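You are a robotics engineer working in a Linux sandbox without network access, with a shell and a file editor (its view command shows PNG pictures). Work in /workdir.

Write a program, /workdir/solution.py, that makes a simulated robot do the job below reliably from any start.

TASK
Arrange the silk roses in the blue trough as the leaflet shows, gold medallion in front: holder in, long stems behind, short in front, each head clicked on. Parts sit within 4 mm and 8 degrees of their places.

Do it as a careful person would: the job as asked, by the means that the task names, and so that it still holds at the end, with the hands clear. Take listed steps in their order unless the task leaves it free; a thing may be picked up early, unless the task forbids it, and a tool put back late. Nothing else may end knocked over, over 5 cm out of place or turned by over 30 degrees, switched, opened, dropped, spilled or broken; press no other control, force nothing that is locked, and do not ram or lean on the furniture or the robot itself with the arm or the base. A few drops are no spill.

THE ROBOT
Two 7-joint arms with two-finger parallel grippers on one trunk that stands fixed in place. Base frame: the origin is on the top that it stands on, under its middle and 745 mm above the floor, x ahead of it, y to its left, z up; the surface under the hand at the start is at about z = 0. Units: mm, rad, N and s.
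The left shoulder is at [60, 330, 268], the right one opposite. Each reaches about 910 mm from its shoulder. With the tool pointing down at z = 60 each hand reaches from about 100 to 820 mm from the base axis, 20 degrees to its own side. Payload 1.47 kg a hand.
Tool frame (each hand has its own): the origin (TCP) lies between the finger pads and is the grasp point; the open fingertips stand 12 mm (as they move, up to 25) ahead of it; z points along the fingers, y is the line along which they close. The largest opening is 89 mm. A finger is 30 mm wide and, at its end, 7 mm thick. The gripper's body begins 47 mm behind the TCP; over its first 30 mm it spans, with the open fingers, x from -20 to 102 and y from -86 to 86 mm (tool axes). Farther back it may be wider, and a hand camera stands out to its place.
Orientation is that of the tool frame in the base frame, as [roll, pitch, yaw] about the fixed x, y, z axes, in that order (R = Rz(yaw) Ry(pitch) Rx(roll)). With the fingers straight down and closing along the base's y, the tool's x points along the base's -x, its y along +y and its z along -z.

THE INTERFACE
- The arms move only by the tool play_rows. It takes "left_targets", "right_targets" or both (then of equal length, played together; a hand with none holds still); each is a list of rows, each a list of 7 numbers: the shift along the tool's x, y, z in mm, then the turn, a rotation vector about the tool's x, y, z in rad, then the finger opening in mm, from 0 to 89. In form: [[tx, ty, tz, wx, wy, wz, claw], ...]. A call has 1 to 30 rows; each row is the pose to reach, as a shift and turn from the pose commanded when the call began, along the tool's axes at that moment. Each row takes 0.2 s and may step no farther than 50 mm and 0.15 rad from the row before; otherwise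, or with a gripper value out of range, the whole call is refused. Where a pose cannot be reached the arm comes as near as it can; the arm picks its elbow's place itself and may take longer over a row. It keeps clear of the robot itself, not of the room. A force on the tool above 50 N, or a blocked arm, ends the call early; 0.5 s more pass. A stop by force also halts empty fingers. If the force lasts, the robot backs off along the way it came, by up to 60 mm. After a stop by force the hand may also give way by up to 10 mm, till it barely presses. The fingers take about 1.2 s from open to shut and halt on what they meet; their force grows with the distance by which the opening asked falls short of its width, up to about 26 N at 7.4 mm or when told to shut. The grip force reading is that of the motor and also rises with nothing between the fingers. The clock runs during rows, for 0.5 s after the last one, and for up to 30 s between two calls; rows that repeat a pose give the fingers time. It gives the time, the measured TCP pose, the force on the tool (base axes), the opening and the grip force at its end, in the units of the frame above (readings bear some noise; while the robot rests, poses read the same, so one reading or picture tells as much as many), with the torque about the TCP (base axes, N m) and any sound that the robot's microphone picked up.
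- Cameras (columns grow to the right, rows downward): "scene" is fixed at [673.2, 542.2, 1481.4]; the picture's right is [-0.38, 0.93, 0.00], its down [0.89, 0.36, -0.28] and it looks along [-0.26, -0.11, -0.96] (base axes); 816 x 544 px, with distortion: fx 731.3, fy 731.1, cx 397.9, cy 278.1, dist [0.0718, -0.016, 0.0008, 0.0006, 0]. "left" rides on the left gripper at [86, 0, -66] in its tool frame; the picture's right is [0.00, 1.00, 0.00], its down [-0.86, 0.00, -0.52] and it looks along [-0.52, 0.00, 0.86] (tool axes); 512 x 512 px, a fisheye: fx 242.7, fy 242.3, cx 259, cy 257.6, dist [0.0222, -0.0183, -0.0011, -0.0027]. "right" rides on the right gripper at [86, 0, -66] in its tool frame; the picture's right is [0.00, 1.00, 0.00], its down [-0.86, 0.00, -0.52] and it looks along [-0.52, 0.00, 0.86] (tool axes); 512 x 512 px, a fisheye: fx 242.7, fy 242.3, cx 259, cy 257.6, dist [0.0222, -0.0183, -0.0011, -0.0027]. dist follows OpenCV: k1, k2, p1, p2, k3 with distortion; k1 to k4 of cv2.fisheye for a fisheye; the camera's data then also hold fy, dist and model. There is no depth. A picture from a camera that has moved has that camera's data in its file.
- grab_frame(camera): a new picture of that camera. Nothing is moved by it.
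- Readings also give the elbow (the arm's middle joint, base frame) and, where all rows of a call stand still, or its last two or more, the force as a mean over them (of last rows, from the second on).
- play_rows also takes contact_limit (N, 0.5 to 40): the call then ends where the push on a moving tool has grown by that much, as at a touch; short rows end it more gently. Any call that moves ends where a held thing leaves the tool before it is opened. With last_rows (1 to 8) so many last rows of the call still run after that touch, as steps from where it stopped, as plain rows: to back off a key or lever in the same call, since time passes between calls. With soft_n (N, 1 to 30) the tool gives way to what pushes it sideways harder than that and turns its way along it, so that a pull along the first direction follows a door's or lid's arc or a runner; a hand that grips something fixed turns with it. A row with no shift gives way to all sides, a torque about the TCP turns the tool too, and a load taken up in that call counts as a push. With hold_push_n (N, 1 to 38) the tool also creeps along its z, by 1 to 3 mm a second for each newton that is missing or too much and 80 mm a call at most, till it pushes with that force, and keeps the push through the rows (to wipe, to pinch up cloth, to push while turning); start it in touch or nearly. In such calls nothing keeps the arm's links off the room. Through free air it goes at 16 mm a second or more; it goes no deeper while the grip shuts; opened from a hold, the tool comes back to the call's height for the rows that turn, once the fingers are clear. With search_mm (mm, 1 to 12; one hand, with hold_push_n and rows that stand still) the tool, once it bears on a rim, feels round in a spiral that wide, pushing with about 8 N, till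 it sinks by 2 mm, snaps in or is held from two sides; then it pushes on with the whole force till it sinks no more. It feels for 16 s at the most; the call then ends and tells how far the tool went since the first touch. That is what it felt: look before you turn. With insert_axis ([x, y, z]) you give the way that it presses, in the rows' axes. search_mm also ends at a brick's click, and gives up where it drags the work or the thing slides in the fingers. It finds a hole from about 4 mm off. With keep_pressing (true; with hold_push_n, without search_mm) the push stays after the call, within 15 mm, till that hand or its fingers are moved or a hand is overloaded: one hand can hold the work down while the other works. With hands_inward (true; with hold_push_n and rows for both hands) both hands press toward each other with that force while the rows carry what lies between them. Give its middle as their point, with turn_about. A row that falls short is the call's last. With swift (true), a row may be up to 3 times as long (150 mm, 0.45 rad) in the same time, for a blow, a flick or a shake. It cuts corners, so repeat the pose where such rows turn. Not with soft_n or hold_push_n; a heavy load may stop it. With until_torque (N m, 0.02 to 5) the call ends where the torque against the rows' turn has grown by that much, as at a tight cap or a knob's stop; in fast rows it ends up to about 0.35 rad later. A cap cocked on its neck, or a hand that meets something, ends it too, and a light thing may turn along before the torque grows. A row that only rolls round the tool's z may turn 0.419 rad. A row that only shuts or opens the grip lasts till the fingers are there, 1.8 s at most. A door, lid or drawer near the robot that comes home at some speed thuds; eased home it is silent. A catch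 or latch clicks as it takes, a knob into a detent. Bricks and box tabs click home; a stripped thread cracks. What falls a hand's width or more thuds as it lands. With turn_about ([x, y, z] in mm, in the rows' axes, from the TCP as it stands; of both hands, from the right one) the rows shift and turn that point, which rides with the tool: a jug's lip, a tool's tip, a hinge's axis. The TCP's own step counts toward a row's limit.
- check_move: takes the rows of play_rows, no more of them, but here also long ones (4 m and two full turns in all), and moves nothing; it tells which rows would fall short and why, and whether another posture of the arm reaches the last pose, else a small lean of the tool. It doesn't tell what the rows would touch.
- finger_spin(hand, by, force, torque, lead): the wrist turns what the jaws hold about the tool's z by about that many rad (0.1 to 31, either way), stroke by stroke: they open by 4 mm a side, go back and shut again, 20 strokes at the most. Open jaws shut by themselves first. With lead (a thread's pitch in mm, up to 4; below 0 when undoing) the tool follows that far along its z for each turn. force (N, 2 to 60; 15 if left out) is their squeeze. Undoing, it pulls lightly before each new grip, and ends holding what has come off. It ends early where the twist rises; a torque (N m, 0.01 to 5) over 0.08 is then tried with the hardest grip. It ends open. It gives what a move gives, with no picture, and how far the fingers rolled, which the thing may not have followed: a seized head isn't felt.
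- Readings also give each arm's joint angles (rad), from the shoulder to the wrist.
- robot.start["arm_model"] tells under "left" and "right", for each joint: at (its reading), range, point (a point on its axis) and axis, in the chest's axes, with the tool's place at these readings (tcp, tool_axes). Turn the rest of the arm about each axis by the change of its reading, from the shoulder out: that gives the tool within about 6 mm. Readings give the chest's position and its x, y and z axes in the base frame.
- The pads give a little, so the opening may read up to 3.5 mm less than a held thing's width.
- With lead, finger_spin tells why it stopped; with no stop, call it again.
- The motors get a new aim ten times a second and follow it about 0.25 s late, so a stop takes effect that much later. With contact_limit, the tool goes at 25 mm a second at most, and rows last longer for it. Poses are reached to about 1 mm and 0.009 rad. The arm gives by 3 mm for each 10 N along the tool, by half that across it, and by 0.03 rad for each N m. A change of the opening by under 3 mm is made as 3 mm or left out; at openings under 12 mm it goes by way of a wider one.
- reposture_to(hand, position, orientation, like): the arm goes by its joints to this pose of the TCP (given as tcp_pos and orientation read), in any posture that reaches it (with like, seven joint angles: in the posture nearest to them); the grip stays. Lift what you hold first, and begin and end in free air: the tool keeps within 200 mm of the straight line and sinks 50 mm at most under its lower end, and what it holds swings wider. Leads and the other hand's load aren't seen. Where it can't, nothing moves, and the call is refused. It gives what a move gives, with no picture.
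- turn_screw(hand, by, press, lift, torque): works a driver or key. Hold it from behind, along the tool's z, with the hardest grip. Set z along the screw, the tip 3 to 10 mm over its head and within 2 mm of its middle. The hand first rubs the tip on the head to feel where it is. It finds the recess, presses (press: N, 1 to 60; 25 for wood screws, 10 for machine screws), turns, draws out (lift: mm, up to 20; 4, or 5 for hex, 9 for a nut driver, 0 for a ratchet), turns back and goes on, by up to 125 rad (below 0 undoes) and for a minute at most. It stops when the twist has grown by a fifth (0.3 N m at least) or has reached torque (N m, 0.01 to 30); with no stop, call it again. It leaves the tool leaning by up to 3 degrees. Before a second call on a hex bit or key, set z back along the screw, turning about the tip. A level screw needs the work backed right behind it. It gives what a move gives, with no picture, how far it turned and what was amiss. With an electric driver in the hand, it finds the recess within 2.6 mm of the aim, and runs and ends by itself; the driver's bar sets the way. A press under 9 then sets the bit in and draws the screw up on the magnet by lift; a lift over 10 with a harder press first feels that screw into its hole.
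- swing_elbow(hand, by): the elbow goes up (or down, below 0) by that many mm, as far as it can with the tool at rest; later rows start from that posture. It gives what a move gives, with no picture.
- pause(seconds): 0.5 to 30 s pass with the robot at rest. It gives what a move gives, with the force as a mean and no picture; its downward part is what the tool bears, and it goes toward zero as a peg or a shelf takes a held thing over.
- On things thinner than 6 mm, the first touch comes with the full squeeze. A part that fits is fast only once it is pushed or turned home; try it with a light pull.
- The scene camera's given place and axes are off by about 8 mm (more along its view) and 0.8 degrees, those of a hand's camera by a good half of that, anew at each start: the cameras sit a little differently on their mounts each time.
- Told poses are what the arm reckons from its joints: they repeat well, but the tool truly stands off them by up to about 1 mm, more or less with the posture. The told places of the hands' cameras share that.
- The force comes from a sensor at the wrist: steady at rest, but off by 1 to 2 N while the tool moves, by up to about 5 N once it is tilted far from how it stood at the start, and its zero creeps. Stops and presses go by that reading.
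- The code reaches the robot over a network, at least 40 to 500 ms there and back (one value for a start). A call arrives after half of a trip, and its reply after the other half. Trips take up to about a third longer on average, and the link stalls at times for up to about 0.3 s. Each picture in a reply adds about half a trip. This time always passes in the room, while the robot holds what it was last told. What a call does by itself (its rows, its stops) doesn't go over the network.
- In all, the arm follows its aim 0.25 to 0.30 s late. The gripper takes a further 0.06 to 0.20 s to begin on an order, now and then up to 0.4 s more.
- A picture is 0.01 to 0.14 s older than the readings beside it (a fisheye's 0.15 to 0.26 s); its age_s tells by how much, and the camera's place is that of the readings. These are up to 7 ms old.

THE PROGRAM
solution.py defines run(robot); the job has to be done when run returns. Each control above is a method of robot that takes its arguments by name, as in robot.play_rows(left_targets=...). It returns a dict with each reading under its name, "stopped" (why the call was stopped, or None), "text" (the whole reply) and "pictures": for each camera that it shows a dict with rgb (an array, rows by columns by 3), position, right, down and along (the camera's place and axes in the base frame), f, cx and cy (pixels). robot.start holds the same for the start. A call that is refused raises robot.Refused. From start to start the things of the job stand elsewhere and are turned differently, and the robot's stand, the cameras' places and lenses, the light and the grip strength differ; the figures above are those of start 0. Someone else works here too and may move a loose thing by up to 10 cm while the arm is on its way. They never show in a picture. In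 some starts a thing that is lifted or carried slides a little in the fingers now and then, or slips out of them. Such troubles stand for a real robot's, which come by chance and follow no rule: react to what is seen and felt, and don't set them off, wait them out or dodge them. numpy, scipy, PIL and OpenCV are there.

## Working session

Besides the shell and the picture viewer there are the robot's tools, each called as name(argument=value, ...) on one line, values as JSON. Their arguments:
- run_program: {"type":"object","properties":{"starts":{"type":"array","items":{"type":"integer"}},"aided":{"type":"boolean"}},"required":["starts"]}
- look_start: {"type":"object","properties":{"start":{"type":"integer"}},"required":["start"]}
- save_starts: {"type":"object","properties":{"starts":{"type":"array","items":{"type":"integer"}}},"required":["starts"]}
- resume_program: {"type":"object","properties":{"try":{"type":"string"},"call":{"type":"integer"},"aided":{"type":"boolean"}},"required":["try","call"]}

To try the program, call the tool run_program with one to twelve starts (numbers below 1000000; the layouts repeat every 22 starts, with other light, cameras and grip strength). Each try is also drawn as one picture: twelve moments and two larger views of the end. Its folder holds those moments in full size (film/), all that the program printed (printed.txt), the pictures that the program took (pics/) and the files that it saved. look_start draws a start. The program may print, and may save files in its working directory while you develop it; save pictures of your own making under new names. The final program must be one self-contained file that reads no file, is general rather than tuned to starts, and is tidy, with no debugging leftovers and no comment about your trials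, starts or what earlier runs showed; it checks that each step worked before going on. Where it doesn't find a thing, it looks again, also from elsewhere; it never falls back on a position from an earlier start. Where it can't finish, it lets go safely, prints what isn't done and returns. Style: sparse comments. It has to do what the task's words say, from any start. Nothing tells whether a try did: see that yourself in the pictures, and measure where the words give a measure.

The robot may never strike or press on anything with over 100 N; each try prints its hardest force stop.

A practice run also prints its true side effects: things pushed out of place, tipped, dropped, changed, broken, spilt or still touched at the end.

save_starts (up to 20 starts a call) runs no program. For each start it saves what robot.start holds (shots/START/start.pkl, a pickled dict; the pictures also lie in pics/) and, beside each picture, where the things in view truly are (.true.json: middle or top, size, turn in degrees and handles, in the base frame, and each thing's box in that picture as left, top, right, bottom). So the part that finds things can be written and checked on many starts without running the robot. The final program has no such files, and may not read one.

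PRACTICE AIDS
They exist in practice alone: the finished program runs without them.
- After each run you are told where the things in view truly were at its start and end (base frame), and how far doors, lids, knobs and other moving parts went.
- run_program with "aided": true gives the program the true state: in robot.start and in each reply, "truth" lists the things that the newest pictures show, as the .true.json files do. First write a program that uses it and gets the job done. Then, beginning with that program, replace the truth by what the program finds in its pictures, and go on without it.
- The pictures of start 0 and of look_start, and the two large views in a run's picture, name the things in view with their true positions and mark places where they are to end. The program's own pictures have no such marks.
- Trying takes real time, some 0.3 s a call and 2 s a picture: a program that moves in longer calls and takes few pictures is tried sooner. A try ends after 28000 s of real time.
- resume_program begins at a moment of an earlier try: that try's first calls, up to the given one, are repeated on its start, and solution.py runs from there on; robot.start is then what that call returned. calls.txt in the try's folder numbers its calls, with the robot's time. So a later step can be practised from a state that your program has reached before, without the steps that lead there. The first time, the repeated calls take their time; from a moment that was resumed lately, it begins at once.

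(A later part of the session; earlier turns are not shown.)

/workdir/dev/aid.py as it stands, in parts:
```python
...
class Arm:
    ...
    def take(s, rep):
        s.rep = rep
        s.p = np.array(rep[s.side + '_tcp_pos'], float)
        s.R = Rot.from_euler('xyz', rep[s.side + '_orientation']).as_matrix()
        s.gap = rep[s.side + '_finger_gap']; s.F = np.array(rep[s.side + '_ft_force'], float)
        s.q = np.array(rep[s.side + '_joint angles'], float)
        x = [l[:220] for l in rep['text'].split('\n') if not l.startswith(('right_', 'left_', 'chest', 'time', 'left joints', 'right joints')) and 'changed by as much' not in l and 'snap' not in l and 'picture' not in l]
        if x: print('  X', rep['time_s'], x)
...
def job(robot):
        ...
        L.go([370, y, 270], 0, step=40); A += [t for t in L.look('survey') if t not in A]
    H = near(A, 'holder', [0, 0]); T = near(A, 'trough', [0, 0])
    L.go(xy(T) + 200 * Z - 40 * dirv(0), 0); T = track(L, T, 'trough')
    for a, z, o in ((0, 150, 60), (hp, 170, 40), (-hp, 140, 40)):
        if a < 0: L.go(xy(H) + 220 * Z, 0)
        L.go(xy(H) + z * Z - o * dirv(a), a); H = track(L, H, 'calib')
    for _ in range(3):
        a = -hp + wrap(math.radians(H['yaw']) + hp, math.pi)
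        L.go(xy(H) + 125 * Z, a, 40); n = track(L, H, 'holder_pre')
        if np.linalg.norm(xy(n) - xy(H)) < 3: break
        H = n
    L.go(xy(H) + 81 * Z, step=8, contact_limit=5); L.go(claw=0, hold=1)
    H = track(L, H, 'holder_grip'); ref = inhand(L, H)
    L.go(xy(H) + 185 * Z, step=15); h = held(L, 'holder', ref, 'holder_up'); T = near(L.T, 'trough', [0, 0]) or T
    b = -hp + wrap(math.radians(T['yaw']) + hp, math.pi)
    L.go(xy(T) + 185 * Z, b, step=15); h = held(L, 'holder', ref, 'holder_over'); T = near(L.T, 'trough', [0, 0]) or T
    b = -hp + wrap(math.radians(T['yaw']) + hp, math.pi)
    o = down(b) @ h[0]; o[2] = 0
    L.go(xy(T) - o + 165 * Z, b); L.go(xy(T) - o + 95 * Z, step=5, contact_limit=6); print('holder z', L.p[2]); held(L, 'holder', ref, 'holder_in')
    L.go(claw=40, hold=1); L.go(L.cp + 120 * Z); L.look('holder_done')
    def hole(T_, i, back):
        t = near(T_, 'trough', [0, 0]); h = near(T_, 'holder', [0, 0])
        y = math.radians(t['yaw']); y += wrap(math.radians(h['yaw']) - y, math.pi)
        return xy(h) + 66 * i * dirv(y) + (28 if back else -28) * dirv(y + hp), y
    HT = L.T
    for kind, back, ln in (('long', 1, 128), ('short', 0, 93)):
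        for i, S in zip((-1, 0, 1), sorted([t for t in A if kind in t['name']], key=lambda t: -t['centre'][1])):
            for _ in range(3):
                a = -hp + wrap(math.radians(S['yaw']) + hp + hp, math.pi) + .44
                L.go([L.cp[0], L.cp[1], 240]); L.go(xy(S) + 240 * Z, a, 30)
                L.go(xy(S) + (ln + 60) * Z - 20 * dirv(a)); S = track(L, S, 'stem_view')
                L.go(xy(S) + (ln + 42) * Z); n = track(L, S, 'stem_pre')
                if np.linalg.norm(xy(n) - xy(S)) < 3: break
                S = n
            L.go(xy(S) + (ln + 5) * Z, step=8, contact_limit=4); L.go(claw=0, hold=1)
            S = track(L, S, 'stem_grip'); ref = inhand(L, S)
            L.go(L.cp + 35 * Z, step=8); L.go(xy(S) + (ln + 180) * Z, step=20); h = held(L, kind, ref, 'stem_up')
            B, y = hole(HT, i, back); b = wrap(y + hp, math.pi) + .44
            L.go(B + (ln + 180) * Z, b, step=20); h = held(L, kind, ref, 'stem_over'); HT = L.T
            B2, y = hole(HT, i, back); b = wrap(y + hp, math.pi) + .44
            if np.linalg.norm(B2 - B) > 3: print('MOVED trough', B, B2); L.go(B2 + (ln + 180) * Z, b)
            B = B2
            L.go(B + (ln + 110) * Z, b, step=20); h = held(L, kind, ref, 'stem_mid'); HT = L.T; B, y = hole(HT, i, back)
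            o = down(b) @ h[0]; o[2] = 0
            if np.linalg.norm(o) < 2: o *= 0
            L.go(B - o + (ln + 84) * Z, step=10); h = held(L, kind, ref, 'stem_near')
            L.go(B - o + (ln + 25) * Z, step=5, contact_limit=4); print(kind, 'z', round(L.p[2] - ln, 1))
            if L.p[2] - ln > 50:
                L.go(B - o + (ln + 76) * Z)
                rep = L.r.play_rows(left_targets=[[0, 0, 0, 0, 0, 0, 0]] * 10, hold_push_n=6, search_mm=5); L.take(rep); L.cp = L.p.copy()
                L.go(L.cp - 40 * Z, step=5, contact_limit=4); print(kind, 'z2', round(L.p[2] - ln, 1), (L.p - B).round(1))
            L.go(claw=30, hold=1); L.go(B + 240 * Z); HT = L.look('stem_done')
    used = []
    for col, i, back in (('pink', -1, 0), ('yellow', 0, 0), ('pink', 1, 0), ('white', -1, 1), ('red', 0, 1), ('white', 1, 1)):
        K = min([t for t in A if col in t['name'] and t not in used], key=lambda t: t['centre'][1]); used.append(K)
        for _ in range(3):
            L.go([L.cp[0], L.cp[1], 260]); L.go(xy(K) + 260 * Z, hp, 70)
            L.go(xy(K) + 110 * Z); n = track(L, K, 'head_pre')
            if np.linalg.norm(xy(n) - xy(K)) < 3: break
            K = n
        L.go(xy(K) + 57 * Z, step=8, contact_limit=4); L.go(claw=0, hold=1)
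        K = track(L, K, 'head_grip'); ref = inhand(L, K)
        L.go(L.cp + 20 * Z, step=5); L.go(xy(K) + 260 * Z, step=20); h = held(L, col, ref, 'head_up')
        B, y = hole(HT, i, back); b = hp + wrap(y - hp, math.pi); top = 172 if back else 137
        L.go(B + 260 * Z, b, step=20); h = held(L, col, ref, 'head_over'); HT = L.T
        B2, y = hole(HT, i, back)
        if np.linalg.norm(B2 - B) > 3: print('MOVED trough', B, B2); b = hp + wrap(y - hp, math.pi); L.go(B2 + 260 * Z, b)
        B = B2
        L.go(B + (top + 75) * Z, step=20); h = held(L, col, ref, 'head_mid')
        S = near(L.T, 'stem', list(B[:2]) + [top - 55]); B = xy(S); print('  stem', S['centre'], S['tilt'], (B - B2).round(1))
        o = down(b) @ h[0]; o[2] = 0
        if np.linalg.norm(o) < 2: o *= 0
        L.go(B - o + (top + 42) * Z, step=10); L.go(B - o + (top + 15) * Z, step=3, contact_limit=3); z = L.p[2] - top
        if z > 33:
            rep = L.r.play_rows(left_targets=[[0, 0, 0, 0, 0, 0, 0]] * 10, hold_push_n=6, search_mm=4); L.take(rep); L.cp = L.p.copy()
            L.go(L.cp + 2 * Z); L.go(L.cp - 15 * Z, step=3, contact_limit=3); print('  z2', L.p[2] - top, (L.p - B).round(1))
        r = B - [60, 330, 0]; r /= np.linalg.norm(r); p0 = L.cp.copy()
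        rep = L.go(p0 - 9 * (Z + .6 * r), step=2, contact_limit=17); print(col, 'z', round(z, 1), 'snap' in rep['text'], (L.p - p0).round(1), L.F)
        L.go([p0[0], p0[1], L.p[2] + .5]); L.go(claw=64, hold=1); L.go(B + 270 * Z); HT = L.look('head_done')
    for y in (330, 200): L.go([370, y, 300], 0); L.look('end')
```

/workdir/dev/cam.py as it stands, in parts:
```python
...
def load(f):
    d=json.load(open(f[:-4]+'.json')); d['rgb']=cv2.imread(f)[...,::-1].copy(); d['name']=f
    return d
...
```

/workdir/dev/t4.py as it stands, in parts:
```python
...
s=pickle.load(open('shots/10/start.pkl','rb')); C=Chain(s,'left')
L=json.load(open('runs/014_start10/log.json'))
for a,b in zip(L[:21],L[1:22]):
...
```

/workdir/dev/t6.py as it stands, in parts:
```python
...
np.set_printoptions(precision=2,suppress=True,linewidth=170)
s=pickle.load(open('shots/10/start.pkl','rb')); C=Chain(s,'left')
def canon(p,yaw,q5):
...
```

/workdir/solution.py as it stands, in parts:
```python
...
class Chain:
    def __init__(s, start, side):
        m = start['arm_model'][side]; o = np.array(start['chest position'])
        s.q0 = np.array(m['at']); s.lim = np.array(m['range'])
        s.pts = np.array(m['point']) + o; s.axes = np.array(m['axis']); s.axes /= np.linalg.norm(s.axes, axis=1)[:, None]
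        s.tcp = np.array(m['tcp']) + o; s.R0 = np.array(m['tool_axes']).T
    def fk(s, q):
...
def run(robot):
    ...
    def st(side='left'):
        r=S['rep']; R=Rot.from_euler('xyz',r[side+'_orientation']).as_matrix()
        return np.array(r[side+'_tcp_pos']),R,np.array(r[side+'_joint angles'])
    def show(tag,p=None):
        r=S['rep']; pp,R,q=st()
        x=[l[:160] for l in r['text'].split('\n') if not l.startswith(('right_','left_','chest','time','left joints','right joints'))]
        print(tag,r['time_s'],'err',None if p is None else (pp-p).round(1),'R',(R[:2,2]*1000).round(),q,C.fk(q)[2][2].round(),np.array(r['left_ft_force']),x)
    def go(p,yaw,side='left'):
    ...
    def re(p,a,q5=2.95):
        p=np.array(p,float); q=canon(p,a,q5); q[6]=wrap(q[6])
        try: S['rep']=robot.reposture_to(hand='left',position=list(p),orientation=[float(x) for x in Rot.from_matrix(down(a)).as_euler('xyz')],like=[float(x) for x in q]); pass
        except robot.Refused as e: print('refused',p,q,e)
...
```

run_program(starts=[4], aided=true)

```text
start 4: the program ran to its end; ended at 31 s after 73 calls; force stops 0; side effects: none; picture: runs/017_start4/film.png
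truly, at the start (base frame, mm): blue flower trough middle [257.0, 279.0, 47.0], turned 91.0 degrees; green stem holder middle [402.0, 281.0, 43.0], turned 91.0 degrees; long rose stem middle [236.0, -51.0, 73.0], turned -179.0 degrees; long rose stem middle [235.0, 24.0, 73.0], turned -179.0 degrees; long rose stem middle [234.0, 99.0, 73.0], turned -179.0 degrees; short rose stem middle [366.0, -50.0, 56.0], turned -179.0 degrees; short rose stem middle [365.0, 25.0, 56.0], turned -179.0 degrees; short rose stem middle [364.0, 100.0, 56.0], turned -179.0 degrees; white silk rose middle [360.0, 537.0, 42.0], turned 91.0 degrees; red silk rose middle [240.0, 454.0, 42.0], turned 91.0 degrees; white silk rose middle [239.0, 618.0, 42.0], turned 91.0 degrees; pink silk rose middle [360.0, 455.0, 42.0], turned 91.0 degrees; yellow silk rose middle [359.0, 619.0, 42.0], turned 91.0 degrees; pink silk rose middle [240.0, 536.0, 42.0], turned 91.0 degrees; brown work board middle [302.0, 280.0, 16.0], turned 91.0 degrees
truly, at the end (base frame, mm): blue flower trough middle [257.0, 279.0, 47.0], turned 91.0 degrees; green stem holder middle [402.0, 281.0, 43.0], turned 91.0 degrees; long rose stem middle [236.0, -51.0, 73.0], turned -179.0 degrees; long rose stem middle [235.0, 24.0, 73.0], turned -179.0 degrees; long rose stem middle [234.0, 99.0, 73.0], turned -179.0 degrees; short rose stem middle [366.0, -50.0, 56.0], turned -179.0 degrees; short rose stem middle [365.0, 25.0, 56.0], turned -179.0 degrees; short rose stem middle [364.0, 100.0, 56.0], turned -179.0 degrees; white silk rose middle [360.0, 537.0, 42.0], turned 91.0 degrees; red silk rose middle [240.0, 454.0, 42.0], turned 91.0 degrees; white silk rose middle [239.0, 618.0, 42.0], turned 91.0 degrees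; pink silk rose middle [360.0, 455.0, 42.0], turned 91.0 degrees; yellow silk rose middle [359.0, 619.0, 42.0], turned 91.0 degrees; pink silk rose middle [240.0, 536.0, 42.0], turned 91.0 degrees; brown work board middle [302.0, 280.0, 16.0], turned 91.0 degrees
MIN -2.95 1.57 330 [183, 195, 217, 214, 214]
MIN -2.95 1.57 400 [150, 160, 193, 193, 177]
MIN -2.95 1.57 260 [183, 183, 206, 206, 182]
MIN -2.95 0.9 330 [182, 204, 213, 212, 193]
MIN -2.95 0.9 400 [169, 192, 217, 199, 194]
MIN -2.95 0.9 260 [150, 150, 161, 183, 172]
refused [250. 330. 290.] [ 0.62 -0.53 -0.38  2.31  2.95 -1.33 -1.24] it found no way there; nothing moved
MIN 2.95 1.57 330 [183, 195, 211, 198, 182]
refused [250. 400. 290.] [ 0.28 -0.48 -0.41  2.28  2.95 -1.31 -1.61] it found no way there; nothing moved
MIN 2.95 1.57 400 [160, 176, 200, 187, 197]
refused [250. 260. 290.] [ 0.99 -0.48 -0.41  2.28  2.95 -1.31 -0.9 ] it found no way there; nothing moved
MIN 2.95 1.57 260 [150, 150, 161, 183, 172]
MIN 2.95 0.9 330 [185, 189, 187, 186, 186]
MIN 2.95 0.9 400 [150, 150, 175, 176, 167]
MIN 2.95 0.9 260 [173, 187, 208, 192, 197]
```

```bash
cd /workdir; cat > dev/motion.py <<'EOF'
import math

import cv2
import numpy as np
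from scipy.optimize import least_squares
from scipy.spatial.transform import Rotation as Rot

PI = math.pi
UP = np.array([0.0, 0.0, 1.0])


def wrap(a, period=2 * PI):
    return (a + period / 2) % period - period / 2


def way(a):
    return np.array([math.cos(a), math.sin(a), 0.0])


def at(p, z):
    return np.array([p[0], p[1], z], float)


def span(a, b):
    return math.hypot(a[0] - b[0], a[1] - b[1])


def down(yaw):
    """Tool axes with the fingers straight down and the camera's side toward yaw."""
    return np.column_stack([way(yaw), way(yaw - PI / 2), -UP])


class Trouble(Exception):
    pass


class Chain:
    """Kinematics of one arm, used to keep its elbow out of the room behind the robot."""

    def __init__(self, start, side):
        model, chest = start["arm_model"][side], np.array(start["chest position"])
        self.zero, self.limits = np.array(model["at"]), np.array(model["range"])
        self.points, self.tcp = np.array(model["point"]) + chest, np.array(model["tcp"]) + chest
        self.axes = np.array([a / np.linalg.norm(a) for a in np.array(model["axis"])])
        self.tool = np.array(model["tool_axes"]).T
        self.shoulder = self.points[0]

    def forward(self, q):
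        R, t, points, axes = np.eye(3), np.zeros(3), [], []
        turns = Rot.from_rotvec(self.axes * (q - self.zero)[:, None]).as_matrix()
        for p, a, turn in zip(self.points, self.axes, turns):
            points.append(R @ p + t)
            axes.append(R @ a)
            t, R = t + R @ (p - turn @ p), R @ turn
        return R @ self.tcp + t, R @ self.tool, np.array(points), np.array(axes)

    def solve(self, p, R, q):
        """Joint angles near q for a pose, with the fifth joint kept; None if there are none."""
        for _ in range(40):
            here, turned, points, axes = self.forward(q)
            error = np.r_[p - here, 300 * Rot.from_matrix(R @ turned.T).as_rotvec()]
            if np.linalg.norm(error) < 0.5:
                q = np.r_[q[:6], wrap(q[6])]
                room = np.minimum(q - self.limits[:, 0], self.limits[:, 1] - q)
                return q if room.min() > 0.05 and room[6] > 0.15 and q[3] > 0.6 else None
            J = np.vstack([np.cross(axes, here - points).T, 300 * axes.T])
            J[:, 4] = 0
            step = J.T @ np.linalg.solve(J @ J.T + 25 * np.eye(6), error)
            q = q + step / max(1.0, np.abs(step).max() / 0.3)
        return None

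    def postures(self, p, R):
        """Postures for a pose. With the wrist turned over, the elbow stays forward near the shoulder."""
        bearing = math.atan2(*(p - self.shoulder)[1::-1])
        roll = math.atan2(R[1, 0], R[0, 0]) - bearing
        found = []
        for q5, q6, q7 in ((2.95, -1.2, roll - PI), (0.0, 1.2, roll)):
            for lean in (-0.35, 0.35):
                q = self.solve(p, R, np.array([-bearing, lean, 0.0, 2.1, q5, q6, q7]))
                if q is not None and abs(q[2]) < 1.9 and self.forward(q)[2][2:4, 0].min() > -115:
                    found.append(q)
        return found

    def lowest(self, q0, q1):
        return min(self.forward(q0 + t * (q1 - q0))[0][2] for t in np.linspace(0, 1, 11))


class Arm:
    def __init__(self, robot, side):
        self.robot, self.side = robot, side
        self.chain = Chain(robot.start, side)
        self.claw = 89.0
        self.read(robot.start)

    def read(self, reply):
        get = lambda key: np.array(reply[f"{self.side}_{key}"], float)
        self.p, self.q, self.force = get("tcp_pos"), get("joint angles"), get("ft_force")
        self.R = Rot.from_euler("xyz", get("orientation")).as_matrix()
        self.yaw = math.atan2(self.R[1, 0], self.R[0, 0])
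        self.gap, self.text, self.stopped = float(get("finger_gap")), reply["text"], reply["stopped"]
        self.reply = reply

    def play(self, rows, **options):
        rows = [[float(v) for v in row] + [float(self.claw)] for row in rows]
        self.read(self.robot.play_rows(**{f"{self.side}_targets": rows}, **options))

    def shift(self, d, turn=(0, 0, 0), step=30, settle=0, **options):
        """Straight move by d (base axes). True if nothing stopped it."""
        d, turn = self.R.T @ np.asarray(d, float), np.asarray(turn, float)
        n = min(30 - settle, math.ceil(max(np.linalg.norm(d) / step, np.linalg.norm(turn) / 0.14, 1)))
        self.play([np.r_[d, turn] * min(k / n, 1) for k in range(1, n + settle + 1)], **options)
        return not self.stopped and "out of reach" not in self.text

    def move(self, p, R=None, **options):
        R = down(self.yaw) if R is None else R
        return self.shift(p - self.p, Rot.from_matrix(self.R.T @ R).as_rotvec(), **options)

    def grip(self, claw):
        self.claw = claw
        self.play([np.zeros(6)] * 2)

    def repose(self, p, R, q):
        try:
            self.read(self.robot.reposture_to(
                hand=self.side, position=[float(v) for v in p], like=[float(v) for v in q],
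                orientation=[float(v) for v in Rot.from_matrix(R).as_euler("xyz")]))
        except self.robot.Refused as e:
            print('REFUSED', p.round(), q.round(2), self.q.round(2), e)
            return False
        return not self.stopped and np.linalg.norm(self.p - p) < 10

    def travel(self, p, R):
        """Go through free air to a pose, in a posture that keeps the elbow clear."""
        floor = min(self.p[2], p[2])
        cost = lambda q: (np.abs(q - self.q)[:6].max() + (floor - self.chain.lowest(self.q, q)) / 15
                          + 10 * (q[5] > 0 > self.q[5]))
        for q in sorted(self.chain.postures(p, R), key=cost):
            if q[5] * self.q[5] < 0:
                if not self.turn_wrist(q[5] < 0):
                    continue
            if self.repose(p, R, q):
                return True
            if self.stopped:
                break
        return False

    def turn_wrist(self, over):
        p, R = self.chain.shoulder + [350, 0, 60], down(PI / 2)
        options = self.chain.postures(p, R)
        for want in (not over, over):
            q = min((q for q in options if (q[5] < 0) == want), key=lambda q: np.abs(q - self.q)[:4].max())
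            if not self.repose(p, R, q):
                return False
        return True
EOF
cat > dev/aid2_body.py <<'EOF'

import json
LOG = []; hp = PI / 2
def near(T, name, p, d=1e9):
    c = [t for t in T if name in t['name'] and np.linalg.norm(np.array(t['centre'][:len(p)]) - p) < d]
    return min(c, key=lambda t: np.linalg.norm(np.array(t['centre'][:len(p)]) - p)) if c else None
def xy(t): return np.array(t['centre'][:2] + [0.])
class A2(Arm):
    calls = 0
    def read(s, rep):
        Arm.read(s, rep); s.calls += 1
        x = [l[:200] for l in rep['text'].split('\n') if not l.startswith(('right_', 'left_', 'chest', 'time', 'left joints', 'right joints')) and not any(k in l for k in ('changed by as much', 'snap', 'picture', 'hardest press', 'stops so far'))]
        if x: print('  X', rep['time_s'], x)
    def look(s, tag):
        s.T = s.robot.grab_frame(camera=s.side)['truth']
        LOG.append(dict(tag=tag, truth=s.T, p=list(s.p), R=s.R.tolist(), yaw=s.yaw, gap=s.gap, t=s.reply['time_s'], q=list(s.q)))
        json.dump(LOG, open('log.json', 'w'))
        return s.T
    def go(s, p, a):
        if not s.travel(p, down(a)):
            print('travel failed', p, a)
            if s.stopped: raise Trouble
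            s.move(p, down(a))
def inhand(L, t):
    return L.R.T @ (np.array(t['centre']) - L.p), t['tilt'], wrap(math.radians(t['yaw']) - L.yaw) * 57.3
def track(L, t, tag):
    n = near(L.look(tag), t['name'], np.array(t['centre'][:2]))
    if n is None: print('UNSEEN', tag, t['name']); return t
    if np.linalg.norm(xy(n) - xy(t)) > 3: print('MOVED', tag, L.reply['time_s'], t['name'], t['centre'], t['yaw'], '->', n['centre'], n['yaw'], n['tilt'])
    return n
def held(L, name, ref, tag):
    T = L.look(tag); t = near(T, name, L.p + L.R @ ref[0][0])
    if t is None: print('GONE', tag, L.gap); raise Trouble
    h = inhand(L, t); r = ref[-1]
    if np.linalg.norm(h[0] - r[0]) > 2.2 or abs(h[1] - r[1]) > 2 or abs(h[2] - r[2]) > 3:
        print('SLID', tag, L.reply['time_s'], name, 'gap', L.gap, (h[0] - r[0]).round(1), 'tilt', r[1], h[1], 'yaw', round(h[2] - r[2]), t['centre']); ref.append(h)
    if L.gap < 3: raise Trouble
    return h
ARM = []
def run(robot):
    try: job(robot)
    except Trouble:
        L = ARM[0]; print('LOST'); L.claw = 89; L.move(at(L.p, 270))
        for y in (20, 240, 500): L.go(at([380, y], 270), PI); T = L.look('after')
def job(robot):
    L = A2(robot, 'left'); R = A2(robot, 'right'); ARM.append(L)
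    if R.p[1] > -250:
        R.move(at(R.p, max(R.p[2], 330))); R.move(at([480, -380], 380), down(hp), step=40)
    L.move(at(L.p, max(L.p[2], 330)))
    L.move(at([400, 520], 330), down(hp), step=40)
    A = []
    for y in (560, 380, 200, 20):
        L.move(at([370, y], 270), down(0), step=40); A += [t for t in L.look('survey') if t not in A]
    H = near(A, 'holder', [0, 0]); T = near(A, 'trough', [0, 0])
    L.turn_wrist(True)
    for a, z, o in ((PI + .6, 140, 0), (hp + .8, 190, 50), (.3, 150, 70)):
        L.go(at(xy(H) - o * way(a), z + 40), a); L.move(at(L.p, z)); H = track(L, H, 'calib'); L.move(at(L.p, z + 40))
    L.go(at(xy(T) - 50 * way(hp), 190), hp); T = track(L, T, 'trough')
    for _ in range(3):
        a = hp + wrap(math.radians(H['yaw']) - hp, PI)
        L.go(at(xy(H), 180), a); L.claw = 40; L.move(at(xy(H), 125), down(a)); n = track(L, H, 'holder_pre')
        if np.linalg.norm(xy(n) - xy(H)) < 3: break
        H = n
    L.move(at(xy(H), 81), step=8, contact_limit=5); L.grip(0)
    H = track(L, H, 'holder_grip'); ref = [inhand(L, H)]
    L.move(at(xy(H), 200), step=15); h = held(L, 'holder', ref, 'holder_up'); T = near(L.T, 'trough', [0, 0]) or T
    b = hp + wrap(math.radians(T['yaw']) - hp, PI)
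    L.go(at(xy(T), 200), b); h = held(L, 'holder', ref, 'holder_over'); T = near(L.T, 'trough', [0, 0]) or T
    b = hp + wrap(math.radians(T['yaw']) - hp, PI)
    o = down(b) @ h[0]; o[2] = 0
    L.move(at(xy(T) - o, 166), down(b)); held(L, 'holder', ref, 'holder_near'); L.shift(-70 * UP, step=5, contact_limit=6); print('holder z', L.p[2]); held(L, 'holder', ref, 'holder_in')
    L.grip(40); L.move(at(L.p, 200)); L.look('holder_done')
    L.go(at(xy(T) + 100 * way(0), 170), .4); L.look('medallion'); L.move(at(L.p, 240))
    def hole(T_, i, back):
        t = near(T_, 'trough', [0, 0]); h = near(T_, 'holder', [0, 0])
        y = math.radians(t['yaw']); y += wrap(math.radians(h['yaw']) - y, PI); y2 = hp + wrap(y - hp, PI)
        return xy(h) + 66 * i * way(y2) + (28 if back else -28) * way(y + hp), y2
    HT = L.T
    for kind, back, ln in (('long', 1, 128), ('short', 0, 93)):
        for i, S in zip((1, 0, -1), sorted([t for t in A if kind in t['name']], key=lambda t: -t['centre'][1])):
            hi = 280 if back else 270
            for _ in range(3):
                opts = [hp + wrap(math.radians(S['yaw']) - .97 - hp, PI) + k for k in (0, PI)]
                a = min(opts, key=lambda a: not any(q[5] < 0 for q in L.chain.postures(at(xy(S), 230), down(a))))
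                L.go(at(xy(S), 230), a); S = track(L, S, 'stem_view')
                L.claw = 30; L.move(at(xy(S), ln + 42), down(a)); n = track(L, S, 'stem_pre')
                if np.linalg.norm(xy(n) - xy(S)) < 3: break
                S = n; L.move(at(L.p, 230))
            L.move(at(xy(S), ln + 5), down(a), step=8, contact_limit=4); L.grip(0)
            S = track(L, S, 'stem_grip'); ref = [inhand(L, S)]
            L.shift(35 * UP, step=8); L.move(at(xy(S), ln + 145), step=20); h = held(L, kind, ref, 'stem_up')
            B, y = hole(HT, i, back); b = y - .97
            L.go(at(B, hi), b); h = held(L, kind, ref, 'stem_over'); HT = L.T
            B2, y = hole(HT, i, back); b = y - .97
            if np.linalg.norm(B2 - B) > 3: print('MOVED trough', B, B2); L.go(at(B2, hi), b)
            B = B2
            o = down(b) @ h[0]; o[2] = 0
            if np.linalg.norm(o) < 2: o *= 0
            L.move(at(B - o, ln + 86), down(b), step=15); h = held(L, kind, ref, 'stem_near')
            L.move(at(B - o, ln + 25), down(b), step=5, contact_limit=4); z = L.p[2] - ln
            if z > 50:
                L.look('stem_miss'); L.move(at(B - o, z + ln + 1))
                L.play([np.zeros(6)] * 10, hold_push_n=6, search_mm=5)
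                L.shift(-40 * UP, step=5, contact_limit=4); print(kind, 'z', round(z, 1), 'z2', round(L.p[2] - ln, 1), (L.p - B).round(1))
            L.grip(30); L.move(at(L.p, 240)); HT = L.look('stem_done')
    used = []
    for col, i, back in (('pink', -1, 0), ('yellow', 0, 0), ('pink', 1, 0), ('white', -1, 1), ('red', 0, 1), ('white', 1, 1)):
        K = min([t for t in A if col in t['name'] and t not in used], key=lambda t: t['centre'][1]); used.append(K)
        for _ in range(3):
            L.go(at(xy(K) - 40 * way(hp), 250), hp); K = track(L, K, 'head_view')
            L.claw = 70; L.move(at(xy(K) - 50 * way(hp), 130), down(hp)); K = track(L, K, 'head_top')
            L.move(at(xy(K), 100), down(hp)); n = track(L, K, 'head_pre')
            if np.linalg.norm(xy(n) - xy(K)) < 3: break
            K = n; L.move(at(L.p, 250))
        L.move(at(xy(K), 57), down(hp), step=8, contact_limit=4); L.grip(0)
        K = track(L, K, 'head_grip'); ref = [inhand(L, K)]
        L.shift(20 * UP, step=5); L.move(at(xy(K), 250), step=20); h = held(L, col, ref, 'head_up')
        B, b = hole(HT, i, back); top = 172 if back else 137
        L.go(at(B, 260), b); h = held(L, col, ref, 'head_over'); HT = L.T
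        B2, b = hole(HT, i, back)
        if np.linalg.norm(B2 - B) > 3: print('MOVED trough', B, B2); L.go(at(B2, 260), b)
        B = B2
        L.move(at(B, top + 65), down(b), step=20); h = held(L, col, ref, 'head_mid')
        S = near(L.T, 'stem', list(B[:2]) + [top - 55]); B = B2 + (xy(S) - B2) * 2
        o = down(b) @ h[0]; o[2] = 0
        if np.linalg.norm(o) < 2: o *= 0
        L.move(at(B - o, top + 42), down(b), step=10); L.shift(-27 * UP, step=3, contact_limit=3); z = L.p[2] - top
        if z > 33:
            L.look('head_miss'); L.play([np.zeros(6)] * 10, hold_push_n=6, search_mm=4)
            L.shift(2 * UP); L.shift(-15 * UP, step=3, contact_limit=3); print('  z2', L.p[2] - top, (L.p - B).round(1))
        r = at(B - [60, 330, 0], 0); r /= np.linalg.norm(r); p0 = L.p.copy()
        L.shift(-9 * (UP + .3 * r), step=2, contact_limit=17); d = L.p - p0
        print(col, 'z', round(z, 1), 'snap' in L.text, 'rad %.1f tan %.1f dz %.1f' % (d @ r, np.cross(r, d)[2], d[2]), 'r', round(span(B, [60, 330])), int(L.q[5] < 0))
        L.move(at(p0, L.p[2] + .5)); L.grip(64); L.move(at(L.p, 265)); HT = L.look('head_done')
    for y in (330, 200): L.go(at([370, y], 280), PI); L.look('end')
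EOF
cat dev/motion.py dev/aid2_body.py > solution.py
```

```text
(no output)
```

run_program(starts=[10], aided=true)

```text
start 10: the program ran to its end; ended at 512 s after 311 calls; force stops 0; side effects: none; picture: runs/018_start10/film.png
truly, at the start (base frame, mm): blue flower trough middle [257.0, 328.0, 47.0], turned -75.0 degrees; green stem holder middle [421.0, 311.0, 43.0], turned 92.0 degrees; long rose stem middle [262.0, -25.0, 73.0], turned -178.0 degrees; long rose stem middle [260.0, 50.0, 73.0], turned -178.0 degrees; long rose stem middle [257.0, 125.0, 73.0], turned -178.0 degrees; short rose stem middle [392.0, -20.0, 56.0], turned -178.0 degrees; short rose stem middle [390.0, 55.0, 56.0], turned -178.0 degrees; short rose stem middle [387.0, 130.0, 56.0], turned -178.0 degrees; white silk rose middle [372.0, 566.0, 42.0], turned 92.0 degrees; red silk rose middle [255.0, 480.0, 42.0], turned 92.0 degrees; white silk rose middle [249.0, 644.0, 42.0], turned 92.0 degrees; pink silk rose middle [374.0, 484.0, 42.0], turned 92.0 degrees; yellow silk rose middle [369.0, 648.0, 42.0], turned 92.0 degrees; pink silk rose middle [252.0, 562.0, 42.0], turned 92.0 degrees; brown work board middle [321.0, 307.0, 16.0], turned 92.0 degrees
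truly, at the end (base frame, mm): blue flower trough middle [257.0, 328.0, 47.0], turned -75.0 degrees; green stem holder middle [257.0, 328.0, 70.0], turned 105.0 degrees; long rose stem middle [300.0, 271.0, 108.0], turned 107.0 degrees; long rose stem middle [283.0, 335.0, 108.0], turned 105.0 degrees; long rose stem middle [267.0, 400.0, 108.0], turned 103.0 degrees; short rose stem middle [246.0, 258.0, 91.0], turned 100.0 degrees; short rose stem middle [229.0, 320.0, 91.0], turned 102.0 degrees; short rose stem middle [213.0, 385.0, 91.0], turned 106.0 degrees; white silk rose middle [300.0, 271.0, 185.0], turned 106.0 degrees; red silk rose middle [283.0, 335.0, 185.0], turned 106.0 degrees; white silk rose middle [267.0, 400.0, 185.0], turned 106.0 degrees; pink silk rose middle [246.0, 258.0, 150.0], turned 107.0 degrees; yellow silk rose middle [227.0, 318.0, 150.0], turned 107.0 degrees; pink silk rose middle [213.0, 385.0, 150.0], turned 106.0 degrees; brown work board middle [321.0, 307.0, 16.0], turned 92.0 degrees
2.24  2.95 -1.27 -2.01] [-0.1   0.14  1.16  1.84  3.01 -1.25  0.16] it found no way there; nothing moved
travel failed [284.04592314 335.24693326 280.        ] 0.8625957145940457
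REFUSED [301. 271. 280.] [ 1.01 -0.33 -0.58  2.17  2.95 -1.26 -1.77] [ 0.59  0.33  0.61  1.55  2.94 -1.32  0.3 ] it found no way there; nothing moved
travel failed [301.12798011 271.49582873 280.        ] 0.8625957145940457
REFUSED [213. 385. 270.] [ 0.24 -0.62 -0.32  2.44  2.95 -1.3  -2.25] [-0.05  0.28  0.75  1.74  2.94 -1.2  -0.19] it found no way there; nothing moved
travel failed [212.87201989 384.50417127 270.        ] 0.8625957145940457
  X 196.3 ["left hand out of reach, approached as far as the arm can: row 10 (row 10: the arm would meet the robot's body; short by 28.0 mm and 0.122 rad)"]
REFUSED [231. 321. 270.] [ 0.63 -0.59 -0.34  2.42  2.95 -1.29 -1.89] [ 0.26  0.43  0.63  1.53  2.88 -1.27 -0.02] it found no way there; nothing moved
travel failed [230.83171966 321.22618692 270.        ] 0.8451424220741026
  X 228.3 ["left hand out of reach, approached as far as the arm can: row 11 (row 11: the arm would meet the robot's body; short by 19.0 mm and 0.087 rad)"]
REFUSED [247. 256. 270.] [ 0.99 -0.48 -0.4   2.34  2.95 -1.26 -1.61] [ 0.49  0.66  0.6   1.19  2.79 -1.4   0.12] it found no way there; nothing moved
travel failed [246.79856477 256.18666899 270.        ] 0.8451424220741026
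REFUSED [247. 256. 260.] [ 0.98 -0.47 -0.4   2.36  2.95 -1.23 -0.64] [-1.6   0.32  1.39  1.88  2.81 -1.23 -1.68] it found no way there; nothing moved
travel failed [246.79856477 256.18666899 260.        ] 1.8151424220741026
pink z 29.7 True rad -0.1 tan -0.1 dz -1.6 r 201 1
REFUSED [230. 322. 260.] [ 0.62 -0.59 -0.33  2.45  2.95 -1.26 -0.93] [-1.23  0.49  0.66  1.42  2.83 -1.33 -2.12] it found no way there; nothing moved
travel failed [229.83171966 322.22618692 260.        ] 1.8151424220741026
yellow z 27.9 True rad -0.8 tan 0.6 dz -1.1 r 170 1
pink z 29.8 True rad -1.0 tan -0.3 dz -1.1 r 164 1
REFUSED [300. 272. 260.] [ 1.   -0.33 -0.59  2.22  2.95 -1.2  -0.82] [-1.35  0.33  0.9   1.7   2.88 -1.25 -1.96] it found no way there; nothing moved
travel failed [300.13512545 271.73429514 260.        ] 1.8151424220741026
  X 426.2 ['the left tool went since the first touch: [0.0, -0.2, 0.0]']
  z2 28.69999999999999 [-1.000e-01 -3.000e-01  2.007e+02]
white z 35.1 True rad -1.0 tan -0.8 dz -1.6 r 249 1
red z 29.8 True rad -1.3 tan -0.1 dz -1.8 r 224 1
white z 30.9 True rad -0.8 tan -0.1 dz -1.4 r 220 1
```

```bash
cd /workdir; head -16 runs/018_start10/printed.txt | cut -c1-220; sed -n 1,60p runs/018_start10/calls.txt | cut -c1-110 | grep -n repost; grep -c repost runs/018_start10/calls.txt
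```

```text
REFUSED [257. 328. 200.] [ 0.57 -0.43 -0.41  2.51  2.95 -1.04 -1.01] [-0.62  0.22  0.78  1.92  2.96 -1.07 -1.3 ] it found no way there; nothing moved
travel failed [257. 328. 200.] 1.8325957145940457
holder z 107.2
REFUSED [284. 335. 280.] [ 0.65 -0.41 -0.48  2.24  2.95 -1.27 -2.01] [-0.1   0.14  1.16  1.84  3.01 -1.25  0.16] it found no way there; nothing moved
travel failed [284.04592314 335.24693326 280.        ] 0.8625957145940457
REFUSED [301. 271. 280.] [ 1.01 -0.33 -0.58  2.17  2.95 -1.26 -1.77] [ 0.59  0.33  0.61  1.55  2.94 -1.32  0.3 ] it found no way there; nothing moved
travel failed [301.12798011 271.49582873 280.        ] 0.8625957145940457
REFUSED [213. 385. 270.] [ 0.24 -0.62 -0.32  2.44  2.95 -1.3  -2.25] [-0.05  0.28  0.75  1.74  2.94 -1.2  -0.19] it found no way there; nothing moved
travel failed [212.87201989 384.50417127 270.        ] 0.8625957145940457
  X 196.3 ["left hand out of reach, approached as far as the arm can: row 10 (row 10: the arm would meet the robot's body; short by 28.0 mm and 0.122 rad)"]
REFUSED [231. 321. 270.] [ 0.63 -0.59 -0.34  2.42  2.95 -1.29 -1.89] [ 0.26  0.43  0.63  1.53  2.88 -1.27 -0.02] it found no way there; nothing moved
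travel failed [230.83171966 321.22618692 270.        ] 0.8451424220741026
  X 228.3 ["left hand out of reach, approached as far as the arm can: row 11 (row 11: the arm would meet the robot's body; short by 19.0 mm and 0.087 rad)"]
REFUSED [247. 256. 270.] [ 0.99 -0.48 -0.4   2.34  2.95 -1.26 -1.61] [ 0.49  0.66  0.6   1.19  2.79 -1.4   0.12] it found no way there; nothing moved
travel failed [246.79856477 256.18666899 270.        ] 0.8451424220741026
REFUSED [247. 256. 260.] [ 0.98 -0.47 -0.4   2.36  2.95 -1.23 -0.64] [-1.6   0.32  1.39  1.88  2.81 -1.23 -1.68] it found no way there; nothing moved
13:13 23.6 s reposture_to
14:14 30.6 s reposture_to
15:15 34.2 s reposture_to
19:19 39.9 s reposture_to
23:23 46.4 s reposture_to
27:27 53.2 s reposture_to
29:29 56.5 s reposture_to
46:46 84.2 s reposture_to
49:49 91.3 s reposture_to
59:59 107.7 s reposture_to
26
```

View /workdir/runs/018_start10/film.png

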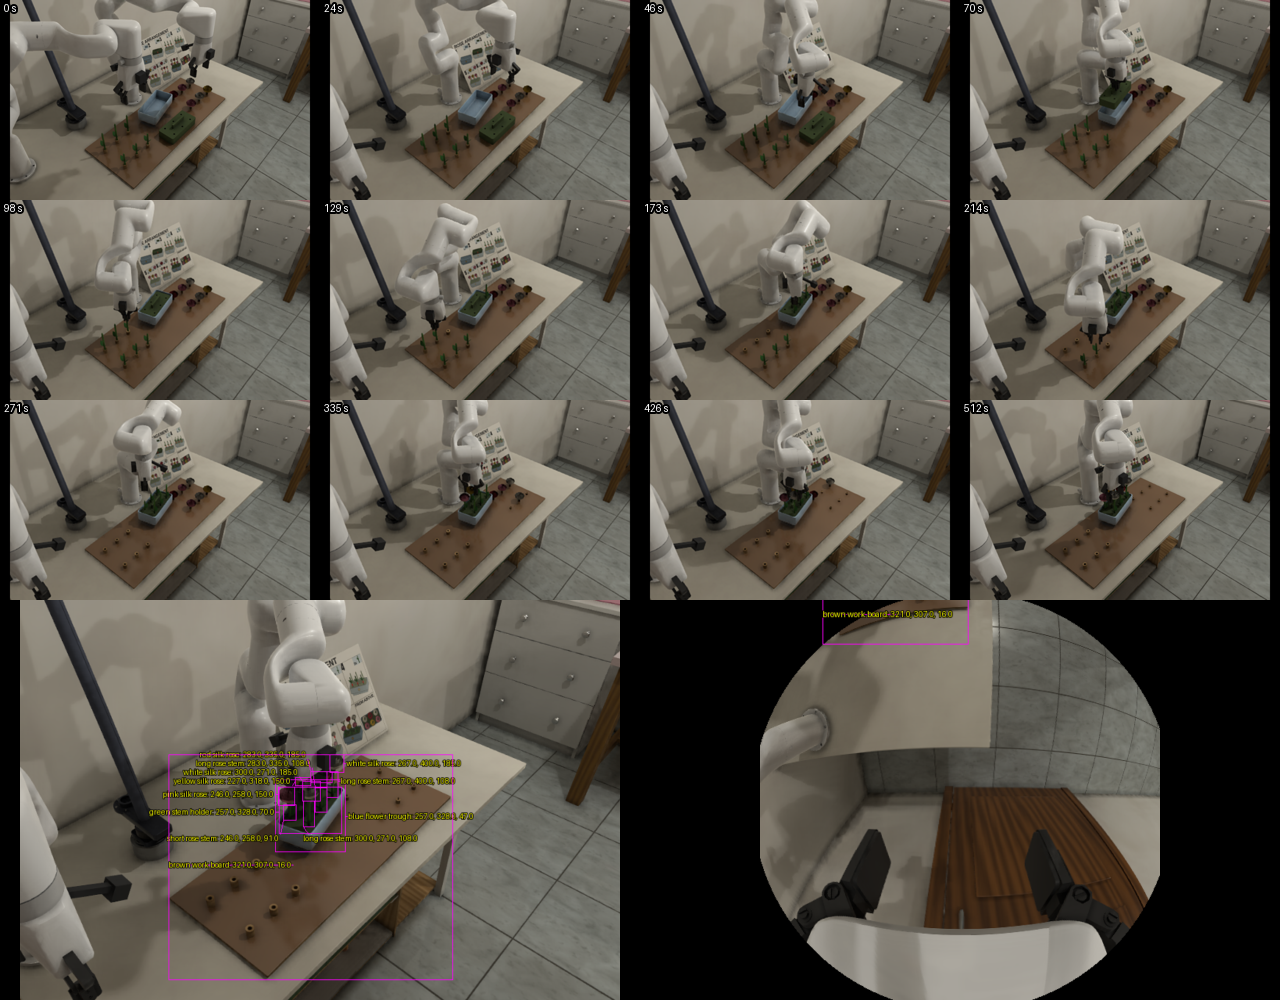

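```bash
cd /workdir; cat > dev/t7.py <<'EOF'
import sys,json,pickle,re; sys.path.insert(0,'dev')
from motion import *
np.set_printoptions(precision=2,suppress=True,linewidth=170)
s=pickle.load(open('shots/10/start.pkl','rb')); C=Chain(s,'left')
def rep(q,r):
    F=[C.forward(q+(r-q)*t) for t in np.linspace(0,1,21)]; T=np.array([f[0] for f in F]); B,p=T[0],T[-1]
    u=(p-B)/np.linalg.norm(p-B); D=(T-B)-np.outer((T-B)@u,u)
    return 'dz %.0f %.0f lat %.0f tilt %.2f dq %s'%(D[:,2].min(),D[:,2].max(),np.hypot(D[:,0],D[:,1]).max(),max(math.acos(min(1,-f[1][2,2])) for f in F),r-q)
for l in open('runs/018_start10/printed.txt'):
    if l.startswith('REFUSED'):
        a=[np.array(x.split(),float) for x in re.findall(r'\[([^\]]*)\]',l)]; print('ref',rep(a[2],a[1]))
L=json.load(open('runs/018_start10/log.json'))
for a,b in zip(L,L[1:]):
    if a['tag'].endswith('_up') or b['tag'].endswith('_view'): print(b['tag'],round(b['t']-a['t'],1),b['q'][4],rep(np.array(a['q']),np.array(b['q'])))
EOF
python3 dev/t7.py
```

```text
ref dz -1 17 lat 13 tilt 0.18 dq [ 1.19 -0.65 -1.19  0.59 -0.01  0.03  0.29]
ref dz -7 14 lat 41 tilt 0.20 dq [ 0.75 -0.55 -1.64  0.4  -0.06 -0.02 -2.17]
ref dz 0 22 lat 36 tilt 0.19 dq [ 0.42 -0.66 -1.19  0.62  0.01  0.06 -2.07]
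ref dz 0 27 lat 49 tilt 0.22 dq [ 0.29 -0.9  -1.07  0.7   0.01 -0.1  -2.06]
ref dz -0 37 lat 39 tilt 0.23 dq [ 0.37 -1.02 -0.97  0.89  0.07 -0.02 -1.87]
ref dz 0 47 lat 25 tilt 0.26 dq [ 0.5  -1.14 -1.    1.15  0.16  0.14 -1.73]
ref dz -21 11 lat 32 tilt 0.31 dq [ 2.58 -0.79 -1.79  0.48  0.14  0.    1.04]
ref dz 0 41 lat 71 tilt 0.25 dq [ 1.85 -1.08 -0.99  1.03  0.12  0.07  1.19]
ref dz -6 17 lat 42 tilt 0.22 dq [ 2.35 -0.66 -1.49  0.52  0.07  0.05  1.14]
holder_over 3.5 2.745 dz -28 0 lat 20 tilt 0.19 dq [-1.49  0.35  1.67  0.61 -0.21 -0.04  0.6 ]
stem_view 7.1 2.958 dz -23 8 lat 22 tilt 0.22 dq [ 3.37 -0.44 -2.61 -0.07  0.11 -0.15  2.49]
stem_over 4.5 2.939 dz 0 2 lat 42 tilt 0.02 dq [-1.75 -0.08  0.55  0.18  0.12 -0.01 -2.56]
stem_view 4.5 2.958 dz -7 16 lat 66 tilt 0.22 dq [-0.47  0.6   1.67 -0.42  0.04  0.03  2.49]
stem_over 4.0 2.468 dz -37 0 lat 6 tilt 0.28 dq [-1.37  0.86  1.14  0.5  -0.54 -0.34 -1.33]
stem_view 4.0 2.946 dz -59 0 lat 13 tilt 0.36 dq [ 2.13 -0.62 -1.67 -0.78  0.51  0.27  1.49]
stem_over 4.1 2.501 dz -53 0 lat 10 tilt 0.28 dq [-1.86  0.51  1.6   0.69 -0.44 -0.18 -1.38]
stem_view 3.3 2.948 dz -48 0 lat 26 tilt 0.27 dq [ 1.23 -0.58 -1.44 -0.58  0.5   0.24  0.87]
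stem_over 4.1 2.594 dz -48 0 lat 19 tilt 0.33 dq [-1.68  0.63  1.68  0.72 -0.35 -0.28 -0.86]
stem_view 4.9 2.932 dz -39 1 lat 40 tilt 0.34 dq [ 2.77 -0.35 -2.06 -0.99  0.19  0.06  1.84]
stem_over 4.5 2.613 dz -44 0 lat 13 tilt 0.34 dq [-1.85  0.46  1.83  0.93 -0.27 -0.2  -1.06]
stem_view 4.8 2.939 dz -25 22 lat 48 tilt 0.38 dq [ 2.82 -0.05 -2.29 -1.28  0.12 -0.09  1.69]
stem_over 4.6 2.644 dz -26 6 lat 11 tilt 0.30 dq [-1.93  0.12  1.81  1.19 -0.14 -0.01 -1.2 ]
head_view 2.9 2.941 dz -19 0 lat 25 tilt 0.16 dq [-0.22 -0.6  -0.92 -0.52  0.34  0.15 -0.64]
head_over 3.7 2.862 dz -6 1 lat 39 tilt 0.10 dq [-0.33  0.22  1.21  0.49  0.05 -0.03  1.18]
head_view 3.9 2.943 dz -31 0 lat 75 tilt 0.25 dq [ 0.61 -0.25 -1.96 -0.79  0.15  0.04 -1.75]
head_over 4.7 2.854 dz -17 13 lat 73 tilt 0.29 dq [-1.03  0.17  2.01  1.04  0.02  0.04  1.38]
head_view 5.4 2.941 dz -98 0 lat 10 tilt 0.55 dq [ 2.25 -0.97 -3.39 -0.29  0.15  0.17 -1.48]
head_over 2.7 2.939 dz -0 5 lat 19 tilt 0.07 dq [-0.44 -0.22  0.91  0.39  0.19 -0.03  0.68]
head_view 3.5 2.951 dz -1 27 lat 14 tilt 0.25 dq [-1.6   0.85  1.25 -0.66  0.02  0.08 -0.66]
head_over 4.3 2.911 dz -2 5 lat 43 tilt 0.10 dq [-0.67  0.03  1.56  0.53  0.04  0.03  1.19]
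head_view 4.9 2.932 dz -68 1 lat 10 tilt 0.41 dq [ 1.99 -0.82 -2.84  0.09  0.11  0.05 -1.13]
head_over 2.4 2.951 dz 0 5 lat 10 tilt 0.01 dq [0.03 0.12 0.42 0.02 0.22 0.04 0.57]
head_view 3.1 2.859 dz -1 2 lat 39 tilt 0.06 dq [ 0.21  0.12 -1.12 -0.35 -0.1   0.01 -1.14]
head_over 3.1 2.939 dz 0 18 lat 28 tilt 0.09 dq [-0.68  0.03  1.25  0.49  0.26  0.07  0.79]
```

```bash
cd /workdir; python3 - <<'EOF'
s=open('dev/motion.py').read()
s=s[:s.index("    def repose(self")]+'''    def swing(self, q, floor, splits=3):
        """Go by the joints to posture q, in shorter hops where one would dip or is refused."""
        p, R = self.chain.forward(q)[:2]
        if not splits or self.chain.lowest(self.q, q) > floor - 12:
            try:
                self.read(self.robot.reposture_to(
                    hand=self.side, position=p.tolist(), like=q.tolist(),
                    orientation=Rot.from_matrix(R).as_euler("xyz").tolist()))
                return not self.stopped and np.linalg.norm(self.p - p) < 15
            except self.robot.Refused:
                if not splits:
                    return False
        half = (self.q + q) / 2
        p, R = self.chain.forward(half)[:2]
        raised = self.chain.solve(at(p, max(p[2], floor)), R, half)
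        return self.swing(half if raised is None else raised, floor, splits - 1) and self.swing(q, floor, splits - 1)

    def travel(self, p, R):
        """Go through free air to a pose, in a posture that keeps the elbow clear."""
        floor = min(self.p[2], p[2])
        cost = lambda q: np.abs(q - self.q)[:4].max() + 10 * (q[5] > 0 > self.q[5]) - 10 * (q[5] < 0 < self.q[5])
        for q in sorted(self.chain.postures(p, R), key=cost):
            if (q[5] * self.q[5] > 0 or self.turn_wrist()) and self.swing(q, floor):
                return True
            if self.stopped:
                break
        return False

    def turn_wrist(self):
        options = self.chain.postures(self.chain.shoulder + [350, 0, 60], down(PI / 2))
        for sign in (np.sign(self.q[5]), -np.sign(self.q[5])):
            q = min((q for q in options if q[5] * sign > 0), key=lambda q: np.abs(q - self.q)[:4].max())
            if not self.swing(q, min(self.p[2], 280)):
                return False
        return True
'''
open('dev/motion.py','w').write(s)
b=open('dev/aid2_body.py').read()
b=b.replace("L.turn_wrist(True)","L.turn_wrist()").replace("""        print(col, 'z', round(z, 1), 'snap' in L.text, 'rad""","""        if 'snap' not in L.text or col == 'red': print(col, 'z', round(z, 1), 'snap' in L.text, 'rad""")
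open('dev/aid2_body.py','w').write(b)
EOF
cat dev/motion.py dev/aid2_body.py > solution.py
```

```text
(no output)
```

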